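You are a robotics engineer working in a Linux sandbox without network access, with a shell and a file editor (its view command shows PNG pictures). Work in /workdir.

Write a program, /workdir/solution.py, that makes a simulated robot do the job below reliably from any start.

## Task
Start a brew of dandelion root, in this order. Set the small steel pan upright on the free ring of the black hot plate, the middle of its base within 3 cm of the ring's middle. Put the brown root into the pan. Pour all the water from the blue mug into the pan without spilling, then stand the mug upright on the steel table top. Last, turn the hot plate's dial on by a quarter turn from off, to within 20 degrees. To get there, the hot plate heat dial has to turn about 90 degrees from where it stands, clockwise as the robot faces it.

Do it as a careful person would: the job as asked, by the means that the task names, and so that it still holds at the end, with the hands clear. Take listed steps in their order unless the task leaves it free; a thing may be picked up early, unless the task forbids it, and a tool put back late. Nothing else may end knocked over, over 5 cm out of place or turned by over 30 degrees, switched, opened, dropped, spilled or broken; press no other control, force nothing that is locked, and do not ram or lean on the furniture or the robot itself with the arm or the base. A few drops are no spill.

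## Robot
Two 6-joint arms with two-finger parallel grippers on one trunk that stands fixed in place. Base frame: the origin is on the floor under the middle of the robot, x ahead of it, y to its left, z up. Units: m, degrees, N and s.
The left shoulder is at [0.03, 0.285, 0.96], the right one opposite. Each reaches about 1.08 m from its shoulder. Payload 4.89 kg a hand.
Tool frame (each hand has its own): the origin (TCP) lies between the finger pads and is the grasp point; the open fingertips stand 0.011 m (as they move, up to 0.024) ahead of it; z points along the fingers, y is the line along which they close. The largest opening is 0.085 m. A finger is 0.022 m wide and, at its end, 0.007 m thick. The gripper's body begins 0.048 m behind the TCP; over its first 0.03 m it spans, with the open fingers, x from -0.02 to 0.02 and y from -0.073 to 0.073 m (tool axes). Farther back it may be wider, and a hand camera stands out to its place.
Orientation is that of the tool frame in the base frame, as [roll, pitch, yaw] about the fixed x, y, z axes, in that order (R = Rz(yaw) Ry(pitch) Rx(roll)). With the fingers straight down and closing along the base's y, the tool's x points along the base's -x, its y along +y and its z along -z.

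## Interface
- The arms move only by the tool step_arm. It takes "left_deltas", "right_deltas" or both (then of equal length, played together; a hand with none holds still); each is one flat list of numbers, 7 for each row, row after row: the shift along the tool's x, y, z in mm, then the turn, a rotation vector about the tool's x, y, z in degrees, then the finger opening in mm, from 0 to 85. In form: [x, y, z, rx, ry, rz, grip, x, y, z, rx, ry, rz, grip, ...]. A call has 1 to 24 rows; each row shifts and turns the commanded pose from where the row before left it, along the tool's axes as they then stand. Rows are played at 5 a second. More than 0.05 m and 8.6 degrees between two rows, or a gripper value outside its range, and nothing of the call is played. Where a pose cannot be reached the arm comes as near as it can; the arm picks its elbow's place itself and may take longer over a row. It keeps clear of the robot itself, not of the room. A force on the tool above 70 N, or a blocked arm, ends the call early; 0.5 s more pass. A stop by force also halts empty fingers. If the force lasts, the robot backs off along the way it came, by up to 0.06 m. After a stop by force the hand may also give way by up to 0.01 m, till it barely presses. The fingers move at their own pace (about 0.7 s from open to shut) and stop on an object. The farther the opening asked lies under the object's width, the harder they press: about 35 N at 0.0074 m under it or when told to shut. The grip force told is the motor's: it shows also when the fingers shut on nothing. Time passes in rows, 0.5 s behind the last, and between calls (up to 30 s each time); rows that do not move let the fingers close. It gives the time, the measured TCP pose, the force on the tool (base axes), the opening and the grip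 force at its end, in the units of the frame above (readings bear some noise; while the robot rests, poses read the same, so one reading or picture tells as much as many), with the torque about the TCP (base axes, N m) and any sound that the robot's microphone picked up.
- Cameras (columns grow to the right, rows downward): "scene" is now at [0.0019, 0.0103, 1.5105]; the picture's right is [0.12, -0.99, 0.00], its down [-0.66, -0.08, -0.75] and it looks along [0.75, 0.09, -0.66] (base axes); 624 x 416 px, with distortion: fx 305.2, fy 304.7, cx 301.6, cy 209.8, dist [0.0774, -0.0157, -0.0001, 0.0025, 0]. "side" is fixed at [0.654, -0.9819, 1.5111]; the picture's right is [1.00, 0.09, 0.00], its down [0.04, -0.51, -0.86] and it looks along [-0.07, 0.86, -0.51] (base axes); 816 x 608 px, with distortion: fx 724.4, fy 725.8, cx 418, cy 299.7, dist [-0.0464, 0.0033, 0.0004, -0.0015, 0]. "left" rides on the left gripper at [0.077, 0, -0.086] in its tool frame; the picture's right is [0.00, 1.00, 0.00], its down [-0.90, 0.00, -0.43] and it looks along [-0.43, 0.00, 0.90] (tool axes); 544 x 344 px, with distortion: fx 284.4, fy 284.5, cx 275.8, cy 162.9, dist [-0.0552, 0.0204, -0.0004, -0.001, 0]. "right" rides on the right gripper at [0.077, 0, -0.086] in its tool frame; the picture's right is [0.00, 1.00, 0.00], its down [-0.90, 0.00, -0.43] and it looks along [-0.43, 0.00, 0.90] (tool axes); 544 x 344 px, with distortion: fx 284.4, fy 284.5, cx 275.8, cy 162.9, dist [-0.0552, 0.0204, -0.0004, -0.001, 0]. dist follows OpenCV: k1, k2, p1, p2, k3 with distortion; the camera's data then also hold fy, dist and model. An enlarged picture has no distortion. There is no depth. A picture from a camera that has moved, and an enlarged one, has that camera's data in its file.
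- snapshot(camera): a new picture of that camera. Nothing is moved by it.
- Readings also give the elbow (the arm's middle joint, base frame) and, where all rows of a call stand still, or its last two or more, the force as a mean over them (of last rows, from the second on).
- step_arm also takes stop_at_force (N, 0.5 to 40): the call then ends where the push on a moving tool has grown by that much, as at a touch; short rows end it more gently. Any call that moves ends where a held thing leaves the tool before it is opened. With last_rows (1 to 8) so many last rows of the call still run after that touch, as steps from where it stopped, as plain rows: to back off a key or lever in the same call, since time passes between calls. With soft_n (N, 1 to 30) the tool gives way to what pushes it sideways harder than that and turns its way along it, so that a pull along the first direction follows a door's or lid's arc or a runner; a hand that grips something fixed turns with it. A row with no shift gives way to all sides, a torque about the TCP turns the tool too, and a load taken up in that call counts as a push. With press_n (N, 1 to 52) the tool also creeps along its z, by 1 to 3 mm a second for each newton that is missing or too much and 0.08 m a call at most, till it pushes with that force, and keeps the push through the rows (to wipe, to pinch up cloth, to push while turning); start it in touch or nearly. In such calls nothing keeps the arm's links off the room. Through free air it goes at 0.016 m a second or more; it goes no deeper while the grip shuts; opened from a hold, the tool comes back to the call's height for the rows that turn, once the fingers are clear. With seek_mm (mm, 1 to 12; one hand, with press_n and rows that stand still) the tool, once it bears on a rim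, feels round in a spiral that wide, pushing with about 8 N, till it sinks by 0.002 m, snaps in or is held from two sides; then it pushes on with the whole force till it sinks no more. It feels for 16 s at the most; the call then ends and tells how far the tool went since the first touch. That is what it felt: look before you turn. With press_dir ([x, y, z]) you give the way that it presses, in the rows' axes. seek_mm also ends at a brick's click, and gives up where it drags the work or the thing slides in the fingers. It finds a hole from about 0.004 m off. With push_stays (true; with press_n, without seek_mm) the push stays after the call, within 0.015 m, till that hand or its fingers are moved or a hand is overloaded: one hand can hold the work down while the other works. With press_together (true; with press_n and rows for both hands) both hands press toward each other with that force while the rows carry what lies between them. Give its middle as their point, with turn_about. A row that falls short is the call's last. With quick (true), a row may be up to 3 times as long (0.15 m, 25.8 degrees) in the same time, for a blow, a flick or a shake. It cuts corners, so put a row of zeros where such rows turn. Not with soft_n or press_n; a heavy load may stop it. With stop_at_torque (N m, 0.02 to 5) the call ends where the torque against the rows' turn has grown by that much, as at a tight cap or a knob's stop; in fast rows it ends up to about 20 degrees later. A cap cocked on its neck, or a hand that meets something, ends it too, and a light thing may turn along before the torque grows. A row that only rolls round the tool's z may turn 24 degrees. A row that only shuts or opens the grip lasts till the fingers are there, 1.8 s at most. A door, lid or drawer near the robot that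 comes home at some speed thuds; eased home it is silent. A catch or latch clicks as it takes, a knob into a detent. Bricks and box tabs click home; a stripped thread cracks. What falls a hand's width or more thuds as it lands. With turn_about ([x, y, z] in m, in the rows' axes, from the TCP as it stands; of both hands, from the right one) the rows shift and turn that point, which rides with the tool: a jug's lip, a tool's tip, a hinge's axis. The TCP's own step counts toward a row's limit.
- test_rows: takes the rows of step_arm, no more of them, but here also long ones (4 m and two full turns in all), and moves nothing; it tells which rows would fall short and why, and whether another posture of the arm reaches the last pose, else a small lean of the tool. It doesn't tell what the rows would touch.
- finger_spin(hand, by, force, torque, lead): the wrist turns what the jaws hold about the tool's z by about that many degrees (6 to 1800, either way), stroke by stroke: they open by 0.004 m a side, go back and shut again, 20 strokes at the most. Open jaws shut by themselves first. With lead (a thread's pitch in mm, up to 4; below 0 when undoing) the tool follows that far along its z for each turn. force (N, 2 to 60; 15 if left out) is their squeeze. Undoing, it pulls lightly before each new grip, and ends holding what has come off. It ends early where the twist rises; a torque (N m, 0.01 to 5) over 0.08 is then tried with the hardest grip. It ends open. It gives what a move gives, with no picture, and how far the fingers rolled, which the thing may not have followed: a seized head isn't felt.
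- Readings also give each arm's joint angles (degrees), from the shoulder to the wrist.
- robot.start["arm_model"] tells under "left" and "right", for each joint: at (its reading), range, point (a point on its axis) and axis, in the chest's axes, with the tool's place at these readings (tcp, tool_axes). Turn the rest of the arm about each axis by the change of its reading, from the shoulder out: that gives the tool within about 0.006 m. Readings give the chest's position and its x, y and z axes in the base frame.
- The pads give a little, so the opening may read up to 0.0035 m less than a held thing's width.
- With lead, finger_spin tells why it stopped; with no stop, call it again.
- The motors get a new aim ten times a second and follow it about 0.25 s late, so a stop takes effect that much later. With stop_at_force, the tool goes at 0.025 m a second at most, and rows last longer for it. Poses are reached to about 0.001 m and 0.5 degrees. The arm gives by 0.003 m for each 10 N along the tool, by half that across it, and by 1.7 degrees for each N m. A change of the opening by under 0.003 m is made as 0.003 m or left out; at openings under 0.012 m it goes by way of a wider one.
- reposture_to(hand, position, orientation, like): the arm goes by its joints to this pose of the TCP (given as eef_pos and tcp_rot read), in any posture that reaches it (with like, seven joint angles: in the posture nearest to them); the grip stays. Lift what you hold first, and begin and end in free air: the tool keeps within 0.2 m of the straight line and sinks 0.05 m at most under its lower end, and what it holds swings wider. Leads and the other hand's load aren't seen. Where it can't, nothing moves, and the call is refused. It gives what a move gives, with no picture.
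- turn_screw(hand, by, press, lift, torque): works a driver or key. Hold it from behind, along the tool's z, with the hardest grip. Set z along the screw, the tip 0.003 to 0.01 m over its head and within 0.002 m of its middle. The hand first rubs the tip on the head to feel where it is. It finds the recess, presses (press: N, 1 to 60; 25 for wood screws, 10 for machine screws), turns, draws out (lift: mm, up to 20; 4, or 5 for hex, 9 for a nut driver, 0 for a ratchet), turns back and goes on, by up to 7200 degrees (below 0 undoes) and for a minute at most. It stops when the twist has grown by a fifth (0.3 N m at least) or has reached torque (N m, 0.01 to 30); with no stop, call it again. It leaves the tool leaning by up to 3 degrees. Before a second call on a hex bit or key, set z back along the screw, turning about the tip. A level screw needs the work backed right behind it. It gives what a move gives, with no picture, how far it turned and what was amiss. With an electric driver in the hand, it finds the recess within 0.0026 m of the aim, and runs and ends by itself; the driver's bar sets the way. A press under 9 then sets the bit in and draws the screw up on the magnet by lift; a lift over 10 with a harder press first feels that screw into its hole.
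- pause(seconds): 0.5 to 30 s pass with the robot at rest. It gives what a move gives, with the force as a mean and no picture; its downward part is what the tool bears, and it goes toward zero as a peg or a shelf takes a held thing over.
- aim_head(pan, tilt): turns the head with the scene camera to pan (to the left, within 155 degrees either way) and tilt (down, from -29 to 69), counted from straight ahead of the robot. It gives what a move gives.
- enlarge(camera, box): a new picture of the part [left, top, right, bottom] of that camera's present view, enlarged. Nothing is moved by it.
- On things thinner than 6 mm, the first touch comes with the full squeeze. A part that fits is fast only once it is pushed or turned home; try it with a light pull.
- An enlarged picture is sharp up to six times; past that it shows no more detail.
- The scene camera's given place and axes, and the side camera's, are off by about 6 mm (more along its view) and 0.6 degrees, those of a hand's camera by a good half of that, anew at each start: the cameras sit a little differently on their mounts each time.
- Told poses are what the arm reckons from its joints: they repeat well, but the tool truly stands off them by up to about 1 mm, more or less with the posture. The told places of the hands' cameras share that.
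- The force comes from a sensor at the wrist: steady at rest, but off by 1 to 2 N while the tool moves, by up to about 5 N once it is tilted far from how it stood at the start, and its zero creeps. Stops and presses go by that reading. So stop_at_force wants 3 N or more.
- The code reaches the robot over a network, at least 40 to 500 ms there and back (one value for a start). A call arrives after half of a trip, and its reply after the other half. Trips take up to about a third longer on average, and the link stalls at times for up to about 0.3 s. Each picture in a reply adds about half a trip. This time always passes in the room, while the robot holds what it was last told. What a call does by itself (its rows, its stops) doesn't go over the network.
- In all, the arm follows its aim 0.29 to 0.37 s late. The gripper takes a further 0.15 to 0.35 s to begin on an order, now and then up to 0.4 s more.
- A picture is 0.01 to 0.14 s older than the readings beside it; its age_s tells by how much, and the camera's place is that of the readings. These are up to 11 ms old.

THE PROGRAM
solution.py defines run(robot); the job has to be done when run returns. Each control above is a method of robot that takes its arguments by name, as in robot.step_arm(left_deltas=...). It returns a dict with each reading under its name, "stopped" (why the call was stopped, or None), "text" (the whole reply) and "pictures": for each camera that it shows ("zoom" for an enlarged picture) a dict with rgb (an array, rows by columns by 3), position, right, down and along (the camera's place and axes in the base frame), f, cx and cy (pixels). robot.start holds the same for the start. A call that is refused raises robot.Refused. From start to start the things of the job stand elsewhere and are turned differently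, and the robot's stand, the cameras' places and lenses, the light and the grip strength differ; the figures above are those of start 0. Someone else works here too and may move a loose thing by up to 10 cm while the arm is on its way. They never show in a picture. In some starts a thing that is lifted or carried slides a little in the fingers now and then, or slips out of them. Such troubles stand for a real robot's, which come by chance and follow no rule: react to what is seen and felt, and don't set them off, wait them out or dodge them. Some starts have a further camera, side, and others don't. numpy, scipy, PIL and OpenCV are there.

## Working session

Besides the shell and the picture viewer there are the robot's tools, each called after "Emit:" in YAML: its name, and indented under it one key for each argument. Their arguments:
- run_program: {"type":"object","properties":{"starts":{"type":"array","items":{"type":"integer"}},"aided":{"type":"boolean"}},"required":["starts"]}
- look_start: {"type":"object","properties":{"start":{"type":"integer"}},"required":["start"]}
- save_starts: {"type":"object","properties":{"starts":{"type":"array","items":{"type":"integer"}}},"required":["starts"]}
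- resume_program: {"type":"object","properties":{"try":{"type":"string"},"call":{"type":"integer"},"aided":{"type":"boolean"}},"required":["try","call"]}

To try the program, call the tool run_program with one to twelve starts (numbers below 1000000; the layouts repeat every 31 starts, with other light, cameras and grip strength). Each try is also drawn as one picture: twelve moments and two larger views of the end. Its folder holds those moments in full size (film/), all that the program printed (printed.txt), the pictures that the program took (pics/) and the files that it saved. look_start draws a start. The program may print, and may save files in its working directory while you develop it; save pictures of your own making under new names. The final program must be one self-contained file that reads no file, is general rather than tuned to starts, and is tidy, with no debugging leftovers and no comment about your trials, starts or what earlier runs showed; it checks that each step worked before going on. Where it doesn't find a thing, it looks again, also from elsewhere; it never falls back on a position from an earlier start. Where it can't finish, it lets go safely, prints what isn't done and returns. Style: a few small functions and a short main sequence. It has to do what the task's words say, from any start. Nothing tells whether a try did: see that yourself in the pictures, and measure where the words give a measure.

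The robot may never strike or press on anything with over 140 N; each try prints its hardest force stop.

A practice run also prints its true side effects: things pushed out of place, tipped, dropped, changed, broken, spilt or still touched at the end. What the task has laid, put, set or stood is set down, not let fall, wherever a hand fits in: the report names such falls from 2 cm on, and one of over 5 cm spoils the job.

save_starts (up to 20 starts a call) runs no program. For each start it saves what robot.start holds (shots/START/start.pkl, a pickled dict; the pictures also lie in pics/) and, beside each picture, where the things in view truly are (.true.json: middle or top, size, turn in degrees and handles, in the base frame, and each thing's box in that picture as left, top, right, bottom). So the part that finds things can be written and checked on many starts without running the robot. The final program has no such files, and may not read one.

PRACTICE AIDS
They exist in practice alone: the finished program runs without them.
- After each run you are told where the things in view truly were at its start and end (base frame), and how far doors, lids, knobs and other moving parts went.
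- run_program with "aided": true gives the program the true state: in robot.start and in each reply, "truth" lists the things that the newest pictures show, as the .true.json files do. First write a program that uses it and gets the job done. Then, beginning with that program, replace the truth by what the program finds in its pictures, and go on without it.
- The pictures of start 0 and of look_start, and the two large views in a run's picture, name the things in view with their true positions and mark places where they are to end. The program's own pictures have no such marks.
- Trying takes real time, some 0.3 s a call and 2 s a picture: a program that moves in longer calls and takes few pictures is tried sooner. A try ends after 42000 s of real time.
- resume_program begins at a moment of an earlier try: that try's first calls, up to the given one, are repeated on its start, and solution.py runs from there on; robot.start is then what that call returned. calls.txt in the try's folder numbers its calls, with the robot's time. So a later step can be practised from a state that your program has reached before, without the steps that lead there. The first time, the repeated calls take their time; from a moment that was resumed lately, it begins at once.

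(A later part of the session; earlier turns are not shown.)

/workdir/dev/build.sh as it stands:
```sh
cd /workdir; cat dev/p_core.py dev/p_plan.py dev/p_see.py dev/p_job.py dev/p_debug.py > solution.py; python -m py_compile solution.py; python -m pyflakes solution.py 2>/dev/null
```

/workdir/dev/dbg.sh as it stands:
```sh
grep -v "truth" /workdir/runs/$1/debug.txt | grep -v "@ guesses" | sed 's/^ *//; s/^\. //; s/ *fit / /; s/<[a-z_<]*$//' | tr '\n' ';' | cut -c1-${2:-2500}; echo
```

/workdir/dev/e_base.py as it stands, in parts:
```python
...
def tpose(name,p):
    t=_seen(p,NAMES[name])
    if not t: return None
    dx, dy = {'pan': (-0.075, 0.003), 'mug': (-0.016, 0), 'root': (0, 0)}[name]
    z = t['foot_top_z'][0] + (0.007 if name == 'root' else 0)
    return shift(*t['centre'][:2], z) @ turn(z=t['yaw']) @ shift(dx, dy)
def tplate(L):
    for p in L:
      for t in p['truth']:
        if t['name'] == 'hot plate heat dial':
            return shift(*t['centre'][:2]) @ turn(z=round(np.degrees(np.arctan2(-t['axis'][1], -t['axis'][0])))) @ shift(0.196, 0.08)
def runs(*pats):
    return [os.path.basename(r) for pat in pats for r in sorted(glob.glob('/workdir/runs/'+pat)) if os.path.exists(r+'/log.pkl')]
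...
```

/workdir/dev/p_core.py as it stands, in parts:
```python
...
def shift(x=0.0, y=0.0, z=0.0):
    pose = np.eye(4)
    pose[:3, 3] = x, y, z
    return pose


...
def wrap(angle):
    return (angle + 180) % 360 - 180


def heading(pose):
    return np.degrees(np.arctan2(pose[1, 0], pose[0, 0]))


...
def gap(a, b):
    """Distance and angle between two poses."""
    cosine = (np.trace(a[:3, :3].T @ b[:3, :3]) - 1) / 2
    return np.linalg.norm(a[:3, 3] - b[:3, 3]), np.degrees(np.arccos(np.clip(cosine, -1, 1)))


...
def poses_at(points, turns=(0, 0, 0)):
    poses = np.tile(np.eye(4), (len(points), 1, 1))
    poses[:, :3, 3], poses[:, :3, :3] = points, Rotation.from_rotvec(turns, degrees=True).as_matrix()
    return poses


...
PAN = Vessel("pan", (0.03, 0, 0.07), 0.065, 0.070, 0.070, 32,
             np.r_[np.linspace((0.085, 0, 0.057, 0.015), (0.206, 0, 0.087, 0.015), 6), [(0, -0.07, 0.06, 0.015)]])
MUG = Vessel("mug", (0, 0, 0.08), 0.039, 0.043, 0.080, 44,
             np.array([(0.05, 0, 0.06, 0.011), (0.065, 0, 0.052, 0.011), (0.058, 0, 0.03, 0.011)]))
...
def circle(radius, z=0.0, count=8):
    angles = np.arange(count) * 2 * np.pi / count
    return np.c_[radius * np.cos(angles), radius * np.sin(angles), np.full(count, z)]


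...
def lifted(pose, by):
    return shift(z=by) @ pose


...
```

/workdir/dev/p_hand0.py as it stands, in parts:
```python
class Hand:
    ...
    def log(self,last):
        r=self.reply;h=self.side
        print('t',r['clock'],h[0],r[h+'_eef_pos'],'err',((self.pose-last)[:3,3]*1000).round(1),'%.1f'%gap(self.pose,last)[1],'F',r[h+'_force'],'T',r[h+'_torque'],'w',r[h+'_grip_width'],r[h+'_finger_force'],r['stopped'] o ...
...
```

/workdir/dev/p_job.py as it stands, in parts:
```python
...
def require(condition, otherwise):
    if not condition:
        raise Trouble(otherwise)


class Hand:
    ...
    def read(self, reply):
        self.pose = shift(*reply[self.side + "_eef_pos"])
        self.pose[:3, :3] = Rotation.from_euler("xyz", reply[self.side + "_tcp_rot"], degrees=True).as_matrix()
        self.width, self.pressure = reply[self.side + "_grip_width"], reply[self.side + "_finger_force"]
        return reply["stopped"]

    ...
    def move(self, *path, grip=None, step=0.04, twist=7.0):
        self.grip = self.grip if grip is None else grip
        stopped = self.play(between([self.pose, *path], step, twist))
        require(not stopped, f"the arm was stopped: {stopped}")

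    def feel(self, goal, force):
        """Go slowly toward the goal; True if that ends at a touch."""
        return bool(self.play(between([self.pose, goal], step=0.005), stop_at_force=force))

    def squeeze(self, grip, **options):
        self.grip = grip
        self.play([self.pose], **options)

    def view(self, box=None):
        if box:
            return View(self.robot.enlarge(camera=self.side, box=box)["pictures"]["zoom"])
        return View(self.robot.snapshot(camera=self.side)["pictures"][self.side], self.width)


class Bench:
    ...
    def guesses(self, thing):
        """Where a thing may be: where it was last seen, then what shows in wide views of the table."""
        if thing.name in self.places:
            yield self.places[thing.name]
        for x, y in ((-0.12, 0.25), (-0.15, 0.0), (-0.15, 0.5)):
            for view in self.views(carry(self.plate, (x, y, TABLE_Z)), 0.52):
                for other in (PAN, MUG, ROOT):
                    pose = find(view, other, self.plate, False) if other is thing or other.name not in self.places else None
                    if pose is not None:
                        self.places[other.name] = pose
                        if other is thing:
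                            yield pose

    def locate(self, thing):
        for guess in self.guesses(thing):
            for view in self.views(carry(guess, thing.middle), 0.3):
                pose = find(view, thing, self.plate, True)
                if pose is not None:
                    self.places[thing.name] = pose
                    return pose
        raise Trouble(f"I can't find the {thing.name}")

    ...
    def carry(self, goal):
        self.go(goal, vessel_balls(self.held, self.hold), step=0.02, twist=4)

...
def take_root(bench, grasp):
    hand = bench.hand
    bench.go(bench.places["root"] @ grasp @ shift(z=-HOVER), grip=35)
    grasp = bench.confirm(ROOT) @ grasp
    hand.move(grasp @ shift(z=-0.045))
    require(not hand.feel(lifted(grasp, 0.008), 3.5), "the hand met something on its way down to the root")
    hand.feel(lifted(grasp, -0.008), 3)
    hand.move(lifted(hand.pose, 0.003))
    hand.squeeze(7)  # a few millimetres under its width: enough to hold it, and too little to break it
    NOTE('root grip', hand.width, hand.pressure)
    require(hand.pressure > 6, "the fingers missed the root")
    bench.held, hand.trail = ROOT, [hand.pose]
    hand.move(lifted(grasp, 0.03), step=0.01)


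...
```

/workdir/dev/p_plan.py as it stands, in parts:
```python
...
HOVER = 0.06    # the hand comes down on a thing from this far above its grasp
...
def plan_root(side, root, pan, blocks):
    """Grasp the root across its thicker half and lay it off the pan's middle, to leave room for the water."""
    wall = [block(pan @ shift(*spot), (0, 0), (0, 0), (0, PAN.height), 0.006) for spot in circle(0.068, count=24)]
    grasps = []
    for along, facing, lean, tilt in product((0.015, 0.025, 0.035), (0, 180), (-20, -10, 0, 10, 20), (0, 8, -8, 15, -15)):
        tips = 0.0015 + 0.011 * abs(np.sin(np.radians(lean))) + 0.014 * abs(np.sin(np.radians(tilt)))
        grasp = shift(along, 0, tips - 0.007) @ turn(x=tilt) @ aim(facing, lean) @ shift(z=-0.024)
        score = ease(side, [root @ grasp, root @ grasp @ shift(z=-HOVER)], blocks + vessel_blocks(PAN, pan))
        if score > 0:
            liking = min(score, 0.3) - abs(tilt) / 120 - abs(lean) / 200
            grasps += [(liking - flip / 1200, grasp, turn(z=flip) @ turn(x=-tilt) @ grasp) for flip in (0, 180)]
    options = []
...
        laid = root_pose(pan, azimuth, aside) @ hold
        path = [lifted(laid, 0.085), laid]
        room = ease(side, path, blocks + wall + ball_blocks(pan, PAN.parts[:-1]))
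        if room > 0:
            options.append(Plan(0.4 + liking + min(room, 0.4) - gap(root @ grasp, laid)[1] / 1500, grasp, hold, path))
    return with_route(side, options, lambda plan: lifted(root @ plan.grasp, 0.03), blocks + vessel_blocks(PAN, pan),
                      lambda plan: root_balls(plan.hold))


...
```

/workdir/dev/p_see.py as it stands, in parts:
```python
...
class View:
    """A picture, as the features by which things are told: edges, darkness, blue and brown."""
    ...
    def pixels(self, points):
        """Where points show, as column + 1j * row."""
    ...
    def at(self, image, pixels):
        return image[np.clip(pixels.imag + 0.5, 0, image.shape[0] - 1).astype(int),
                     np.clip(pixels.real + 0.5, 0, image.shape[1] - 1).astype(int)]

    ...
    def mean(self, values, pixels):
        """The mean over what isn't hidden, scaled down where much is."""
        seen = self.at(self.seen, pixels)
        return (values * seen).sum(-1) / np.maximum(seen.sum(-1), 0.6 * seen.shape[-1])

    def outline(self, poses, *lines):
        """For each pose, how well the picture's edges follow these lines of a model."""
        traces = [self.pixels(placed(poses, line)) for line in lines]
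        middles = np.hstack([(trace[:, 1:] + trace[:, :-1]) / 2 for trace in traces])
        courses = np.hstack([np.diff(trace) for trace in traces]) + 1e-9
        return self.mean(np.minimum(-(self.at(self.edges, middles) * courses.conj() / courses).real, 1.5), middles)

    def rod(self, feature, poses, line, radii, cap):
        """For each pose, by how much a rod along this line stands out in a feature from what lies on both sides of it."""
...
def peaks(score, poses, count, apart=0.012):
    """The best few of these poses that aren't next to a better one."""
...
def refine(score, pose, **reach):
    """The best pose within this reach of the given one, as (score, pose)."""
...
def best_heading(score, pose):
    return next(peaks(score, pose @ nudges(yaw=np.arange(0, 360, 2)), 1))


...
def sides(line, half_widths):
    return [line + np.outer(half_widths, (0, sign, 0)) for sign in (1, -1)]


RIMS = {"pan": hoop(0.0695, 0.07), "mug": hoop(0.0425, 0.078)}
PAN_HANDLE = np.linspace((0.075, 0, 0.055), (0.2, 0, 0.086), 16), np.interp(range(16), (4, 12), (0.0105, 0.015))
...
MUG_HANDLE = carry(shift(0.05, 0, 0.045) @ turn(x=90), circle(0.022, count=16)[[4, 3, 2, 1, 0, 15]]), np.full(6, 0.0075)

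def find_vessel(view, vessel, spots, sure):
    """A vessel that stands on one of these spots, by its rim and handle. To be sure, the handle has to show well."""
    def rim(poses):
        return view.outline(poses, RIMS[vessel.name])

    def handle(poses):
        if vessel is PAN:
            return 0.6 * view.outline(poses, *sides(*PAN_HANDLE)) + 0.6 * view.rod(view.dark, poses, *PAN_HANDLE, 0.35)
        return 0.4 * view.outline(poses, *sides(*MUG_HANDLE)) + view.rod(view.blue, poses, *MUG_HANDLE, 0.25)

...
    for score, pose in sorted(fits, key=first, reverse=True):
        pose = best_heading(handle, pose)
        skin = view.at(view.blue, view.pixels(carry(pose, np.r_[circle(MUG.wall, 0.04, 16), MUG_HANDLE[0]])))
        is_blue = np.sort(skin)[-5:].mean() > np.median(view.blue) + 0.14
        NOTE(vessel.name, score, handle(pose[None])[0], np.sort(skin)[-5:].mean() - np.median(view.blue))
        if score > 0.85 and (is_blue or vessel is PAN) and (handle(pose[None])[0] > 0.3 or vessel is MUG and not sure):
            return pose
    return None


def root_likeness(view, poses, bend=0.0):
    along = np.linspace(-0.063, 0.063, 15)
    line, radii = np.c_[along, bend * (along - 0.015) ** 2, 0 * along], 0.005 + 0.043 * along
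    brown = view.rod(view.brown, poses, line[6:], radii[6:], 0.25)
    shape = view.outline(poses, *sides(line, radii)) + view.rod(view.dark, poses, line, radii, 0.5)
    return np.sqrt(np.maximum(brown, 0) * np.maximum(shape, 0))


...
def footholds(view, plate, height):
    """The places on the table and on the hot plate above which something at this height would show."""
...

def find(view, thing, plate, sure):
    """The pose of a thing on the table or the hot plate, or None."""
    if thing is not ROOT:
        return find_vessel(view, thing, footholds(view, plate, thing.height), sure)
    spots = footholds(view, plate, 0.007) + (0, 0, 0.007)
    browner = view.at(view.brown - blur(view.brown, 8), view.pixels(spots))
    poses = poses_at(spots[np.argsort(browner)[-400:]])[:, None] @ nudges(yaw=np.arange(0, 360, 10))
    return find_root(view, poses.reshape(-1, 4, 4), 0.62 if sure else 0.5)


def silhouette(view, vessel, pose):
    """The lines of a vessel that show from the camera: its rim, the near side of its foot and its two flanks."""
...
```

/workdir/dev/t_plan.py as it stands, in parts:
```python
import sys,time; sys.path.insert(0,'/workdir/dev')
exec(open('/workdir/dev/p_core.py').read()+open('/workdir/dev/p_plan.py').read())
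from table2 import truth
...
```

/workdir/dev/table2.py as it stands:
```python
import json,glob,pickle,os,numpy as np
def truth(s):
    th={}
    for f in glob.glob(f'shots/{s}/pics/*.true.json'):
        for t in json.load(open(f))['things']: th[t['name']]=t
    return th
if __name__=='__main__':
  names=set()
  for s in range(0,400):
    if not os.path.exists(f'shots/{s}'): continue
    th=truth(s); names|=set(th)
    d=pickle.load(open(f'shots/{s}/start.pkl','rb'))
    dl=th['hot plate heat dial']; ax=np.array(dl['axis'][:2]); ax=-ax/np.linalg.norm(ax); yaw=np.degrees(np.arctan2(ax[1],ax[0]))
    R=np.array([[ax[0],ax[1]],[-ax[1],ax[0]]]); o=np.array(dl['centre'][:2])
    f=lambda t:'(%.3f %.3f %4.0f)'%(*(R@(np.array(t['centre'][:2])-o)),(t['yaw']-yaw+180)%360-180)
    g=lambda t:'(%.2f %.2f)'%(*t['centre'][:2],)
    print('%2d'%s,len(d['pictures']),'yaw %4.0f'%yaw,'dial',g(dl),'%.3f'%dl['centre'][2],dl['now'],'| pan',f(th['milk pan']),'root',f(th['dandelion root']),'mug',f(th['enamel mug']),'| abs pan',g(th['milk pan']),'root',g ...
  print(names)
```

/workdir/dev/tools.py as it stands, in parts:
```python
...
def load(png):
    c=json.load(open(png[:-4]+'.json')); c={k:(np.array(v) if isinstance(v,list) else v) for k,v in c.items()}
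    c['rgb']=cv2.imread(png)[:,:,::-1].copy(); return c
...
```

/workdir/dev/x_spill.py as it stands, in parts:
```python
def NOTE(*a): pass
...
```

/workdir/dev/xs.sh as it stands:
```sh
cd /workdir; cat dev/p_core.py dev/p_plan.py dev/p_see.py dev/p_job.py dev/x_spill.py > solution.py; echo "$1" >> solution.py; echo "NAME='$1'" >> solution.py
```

```bash
cd /workdir; python - <<'E'
s=open('dev/p_plan.py').read()
s=s.replace('''    for (liking, grasp, hold), azimuth, aside in product(sorted(grasps, key=first)[-40:], range(0, 360, 30), (0.013, -0.013)):
''','''    for (liking, grasp, hold), azimuth, aside in product(sorted(grasps, key=first)[::-1], range(0, 360, 30), (0.008, -0.008)):
''').replace('''gap(root @ grasp, laid)[1] / 1500, grasp, hold, path))
''','''gap(root @ grasp, laid)[1] / 1500, grasp, hold, path))
        if len(options) > 120:
            break
''')
open('dev/p_plan.py','w').write(s)
s=open('dev/p_job.py').read()
s=s.replace("shift(z=-HOVER), grip=35)","shift(z=-HOVER), grip=26)").replace("hand.move(lifted(hand.pose, 0.003))\n    hand.squeeze(7) ","hand.move(lifted(hand.pose, 0.001))\n    hand.squeeze(6.5) ")
s=s.replace('''    require(hand.pressure > 6, "the fingers missed the root")''','''    require(hand.pressure > 4, "the fingers missed the root")''')
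s=s.replace("    hand.feel(lifted(grasp, -0.008), 3)\n","    hand.feel(lifted(grasp, -0.008), 3)\n    NOTE('root touch', (hand.pose - grasp)[2, 3], 'tilt', np.degrees(np.arcsin(grasp[2, 1])))\n")
open('dev/p_job.py','w').write(s)
E
python dev/t_plan.py 5 12 21 26 0 | sed 's/  */ /g'
cat > dev/e_pan.py <<'E'
from e_show import *
from multiprocessing import Pool
def one(r):
    L=log(r); T=tplate(L); out=[]
    for i,p in enumerate(L):
        if not p['where'].startswith('views<') or 'dial' in p['where']: continue
        t=tpose('pan',p); v=View(p,p['width'])
        rim=lambda P:v.outline(P,RIMS['pan']); ho=lambda P:v.outline(P,*sides(*PAN_HANDLE)); hd=lambda P:v.rod(v.dark,P,*PAN_HANDLE,0.35); h=lambda P:0.6*ho(P)+0.6*hd(P)
        for s,P in [refine(rim,P,x=0.005,y=0.005) for P in peaks(rim,poses_at(footholds(v,T,0.07)),8)]:
            P=best_heading(h,P); sil=v.outline(P[None],*silhouette(v,PAN,P)[1:])[0]
            d=gap(P,t)[0] if t is not None else 9
            seen=v.at(v.seen,v.pixels(carry(t,PAN_HANDLE[0]))).mean() if t is not None else 0
            out.append((r,i,p['where'],s,ho(P[None])[0],hd(P[None])[0],sil,d,abs(wrap(heading(P)-heading(t))) if t is not None else 0,P[2,3],seen,np.linalg.norm(v.eye-P[:3,3])))
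    return out
R=sum(Pool(2).map(one,runs(*sys.argv[1:])),[]); pickle.dump(R,open('/tmp/P.pkl','wb'))
E
cd dev; time python e_pan.py '018*' '026*'; cat > e_pan2.py <<'E'
import pickle,numpy as np
R=pickle.load(open('/tmp/P.pkl','rb')); q=lambda a:np.percentile(a,[0,2,10,50,90,98,100]).round(2)
for z in (0.9,0.965):
  T=[r for r in R if r[7]<0.012 and abs(r[9]-z)<.01 and ('guesses' in r[2] or 'set_pan' in r[2] or 'in_pan' in r[2] or 'move_vessel<set' in r[2])]
  best={}
  for r in T: best[r[:2]]=max(best.get(r[:2],r),r,key=lambda r:r[3])
  T=list(best.values()); print(z,len(T),'rim',q([r[3] for r in T]),'ho',q([r[4] for r in T]),'hd',q([r[5] for r in T]),'sil',q([r[6] for r in T]))
  print(' wrong heading',[(r[0][9:],r[1],round(0.6*(r[4]+r[5]),2),int(r[8]),round(r[10],1)) for r in T if r[8]>8])
F=[r for r in R if r[7]>0.02]; print('false',len(F),q([r[3] for r in F]))
for r in sorted(F,key=lambda r:-r[3]-0.2*(r[4]+r[5]))[:8]: print(r[0],r[1],np.round(r[3:],2))
E
python e_pan2.py
```

```text
 5 pan 0.59 at 102 ln 42 ->-120 | root 0.85 az 75 ln 0 tl -8 at -0.035 > az 120 ln-33 | mug 0.47 az 90 ln 48 > az 65 ln 48 tl 7 3s
12 pan 0.65 at 114 ln 42 ->-120 | root 0.81 az 85 ln 21 tl-15 at 0.015 > az 120 ln-13 | mug 0.42 az 24 ln 48 > az 70 ln 48 tl 6 2s
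21 pan 0.64 at 102 ln 42 ->-120 | root 0.85 az 80 ln-20 tl -8 at 0.015 > az 90 ln 13 | mug 0.36 az 23 ln 48 > az -45 ln 48 tl -6 3s
26 pan 0.23 at -42 ln 33 ->-120 | root 0.85 az 106 ln-20 tl -8 at 0.015 > az 90 ln 13 | mug 0.51 az -11 ln 48 > az 70 ln 48 tl 7 3s
 0 pan 0.67 at 126 ln 33 -> 95 | root 0.90 az -99 ln 20 at 0.015 > az-115 ln-13 | mug 0.51 az -9 ln 48 > az 65 ln 48 tl 6 3s
real	0m1.448s
user	0m1.913s
sys	0m0.186s
Traceback (most recent call last):
  File "/workdir/dev/e_pan2.py", line 7, in <module>
    T=list(best.values()); print(z,len(T),'rim',q([r[3] for r in T]),'ho',q([r[4] for r in T]),'hd',q([r[5] for r in T]),'sil',q([r[6] for r in T]))
                                                ~^^^^^^^^^^^^^^^^^^^
  File "/workdir/dev/e_pan2.py", line 2, in <lambda>
    R=pickle.load(open('/tmp/P.pkl','rb')); q=lambda a:np.percentile(a,[0,2,10,50,90,98,100]).round(2)
                                                       ~~~~~~~~~~~~~^^^^^^^^^^^^^^^^^^^^^^^^^
IndexError: index -1 is out of bounds for axis 0 with size 0
```

```bash
cd /workdir/dev; sed -i "s/if not p\['where'\].startswith('views<')/if 'views<' not in p['where']/" e_pan.py; time python e_pan.py '018*' '026*'; python e_pan2.py
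```

```text
0.9 36 rim [0.86 0.88 0.92 1.01 1.11 1.18 1.22] ho [0.05 0.13 0.56 0.99 1.31 1.39 1.4 ] hd [-0.1  -0.01  0.2   0.73  0.97  0.99  1.  ] sil [-0.71 -0.01  0.36  0.66  0.89  1.21  1.31]
 wrong heading [('33', 3, np.float64(0.22), 150, np.float32(1.0)), ('49', 6, np.float64(0.04), 27, np.float32(0.1))]
0.965 115 rim [0.76 0.87 1.06 1.2  1.27 1.3  1.32] ho [0.04 0.09 0.29 0.86 1.09 1.13 1.22] hd [-0.52 -0.4  -0.36 -0.12  0.23  0.3   0.4 ] sil [-0.85 -0.56 -0.34  0.29  0.8   1.11  1.37]
 wrong heading [('49', 19, np.float64(0.08), 12, np.float32(0.8)), ('32', 7, np.float64(0.04), 10, np.float32(0.9)), ('32', 8, np.float64(0.18), 14, np.float32(0.4)), ('32', 10, np.float64(0.41), 9, np.float32(0.8)), ('35', 8, np.float64(0.05), 53, np.float32(0.0)), ('35', 17, np.float64(0.11), 12, np.float32(0.8)), ('35', 22, np.float64(0.17), 12, np.float32(0.8)), ('43', 11, np.float64(0.12), 65, np.float32(0.6)), ('43', 16, np.float64(0.12), 65, np.float32(0.6)), ('43', 22, np.float64(0.12), 65, np.float32(0.6)), ('43', 23, np.float64(0.13), 67, np.float32(0.6)), ('49', 13, np.float64(0.07), 49, np.float32(0.0)), ('49', 14, np.float64(0.02), 41, np.float32(0.0))]
false 1253 [0.25 0.29 0.36 0.52 0.7  0.8  1.06]
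026_start43 9 [ 1.06e+00  6.00e-02 -2.00e-02  2.40e-01  7.00e-02  3.90e+01  9.60e-01
  0.00e+00  2.80e-01]
026_start42 2 [  0.95   0.49   0.     0.14   0.27 138.     0.96   1.     0.55]
026_start41 2 [ 0.81  0.83  0.22 -0.26  0.54 24.    0.96  1.    0.64]
026_start41 2 [  0.91   0.53   0.     0.15   0.32 140.     0.96   1.     0.55]
026_start36 2 [ 0.81  0.79  0.23 -0.23  0.49 24.    0.96  1.    0.64]
026_start49 2 [9.60e-01 1.10e-01 0.00e+00 6.00e-02 3.30e-01 1.46e+02 9.60e-01 1.00e+00
 5.30e-01]
026_start37 3 [ 0.78  0.76  0.18 -0.26  0.47 24.    0.96  1.    0.65]
026_start37 4 [ 9.50e-01  8.00e-02 -2.00e-02  6.00e-02  2.40e-01  1.22e+02  9.60e-01
  8.10e-01  3.90e-01]
real	0m19.851s
user	0m31.689s
sys	0m2.017s
```

```bash
cd /workdir; python - <<'E'
s=open('dev/p_see.py').read()
a=s.index('def find_vessel'); b=s.index('def root_likeness')
s=s[:a]+'''def find_vessel(view, vessel, spots, guess):
    """A vessel that stands on one of these spots, by its rim and its handle."""
    def rim(poses):
        return view.outline(poses, RIMS[vessel.name])

    def handle(poses):
        if vessel is MUG:
            return 0.4 * view.outline(poses, *sides(*MUG_HANDLE)) + view.rod(view.blue, poses, *MUG_HANDLE, 0.25)
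        return 0.6 * (view.outline(poses, *sides(*PAN_HANDLE)) + view.rod(view.dark, poses, *PAN_HANDLE, 0.35).clip(0))

    fits = [refine(rim, pose, x=0.005, y=0.005) for pose in peaks(rim, poses_at(spots), 8)]
    for rim_score, pose in sorted(fits, key=first, reverse=True):
        pose = best_heading(handle, pose)
        handle_score = handle(pose[None])[0]
        skin = view.at(view.blue, view.pixels(carry(pose, np.r_[circle(MUG.wall, 0.04, 16), MUG_HANDLE[0]])))
        is_blue = np.sort(skin)[-5:].mean() > np.median(view.blue) + 0.14
        if rim_score > 0.7: NOTE(vessel.name, rim_score, handle_score, np.sort(skin)[-5:].mean() - np.median(view.blue))
        if rim_score < (0.72 if handle_score > 0.8 else 0.85) or vessel is MUG and not is_blue:
            continue
        if handle_score > 0.33 or vessel is MUG and guess is None:
            return pose
        if vessel is PAN and guess is not None and gap(pose, guess)[0] < 0.02:  # a black handle over the black plate
            return shift(*(pose - guess)[:3, 3]) @ guess
    return None


'''+s[b:]
s=s.replace('''def find(view, thing, plate, sure):
    """The pose of a thing on the table or the hot plate, or None."""''','''def find(view, thing, plate, guess=None):
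    """The pose of a thing on the table or the hot plate, or None. A close look at a guess has to be surer."""''')
s=s.replace("thing.height), sure)","thing.height), guess)").replace("0.62 if sure else 0.5","0.5 if guess is None else 0.62")
open('dev/p_see.py','w').write(s)
s=open('dev/p_job.py').read()
s=s.replace("find(view, other, self.plate, False)","find(view, other, self.plate)").replace("find(view, thing, self.plate, True)","find(view, thing, self.plate, guess)")
open('dev/p_job.py','w').write(s)
E
sh dev/build.sh; sed -i 's/| sed .s\/^ \*\/\/;/| grep -v centred | sed '"'"'s\/^ *\/\/;/' dev/dbg.sh; cat dev/dbg.sh; grep -E "truth dand|root grip|laid" runs/026_start49/debug.txt | cut -c1-120; grep -E "truth dand|root grip|laid" runs/026_start36/debug.txt | cut -c1-120
```

```text
grep -v "truth" /workdir/runs/$1/debug.txt | grep -v "@ guesses" | grep -v centred | sed 's/^ *//; s/^\. //; s/ *fit / /; s/<[a-z_<]*$//' | tr '\n' ';' | cut -c1-${2:-2500}; echo
      truth dandelion root (0.566, -0.027, 0.908, -97, 9) at play<squeeze<take_root<add_root
  . root grip 0.0087 5.4 @ take_root<add_root
      truth dandelion root (0.565, -0.027, 0.908, -97, 0) at play<squeeze<let_go
      truth dandelion root (0.567, -0.027, 0.908, -100, 10) at play<squeeze<take_root<add_root
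  . root grip 0.008 20.3 @ take_root<add_root
      truth dandelion root (0.566, -0.029, 0.935, -100, 13) at play<move<take_root<add_root
      truth dandelion root (0.799, -0.148, 1.097, -96, 39) at play<move<go<add_root
      truth dandelion root (0.801, -0.147, 1.042, -95, 39) at play<move<add_root
      truth dandelion root (0.804, -0.144, 1.006, -94, 77) at play<feel<add_root
  . laid [ 0.0006  0.0006 -0.0007] 0.0061 0.0 @ add_root
      truth dandelion root (0.804, -0.145, 1.004, -93, 90) at play<move<tip<pour_water
  . root grip 0.0128 23.2 @ take_root<add_root
      truth dandelion root (0.635, -0.163, 0.936, -104, 1) at play<move<take_root<add_root
      truth dandelion root (0.864, -0.262, 1.099, -30, 33) at play<move<go<add_root
      truth dandelion root (0.864, -0.264, 1.041, -30, 33) at play<move<add_root
      truth dandelion root (0.863, -0.263, 1.01, -30, 30) at play<feel<add_root
  . laid [-0.     -0.0003 -0.0032] 0.0125 23.4 @ add_root
      truth dandelion root (0.864, -0.26, 1.004, -26, 76) at play<squeeze<add_root
      truth dandelion root (0.865, -0.258, 1.002, -24, 92) at play<squeeze<twist_dial<turn_dial
```

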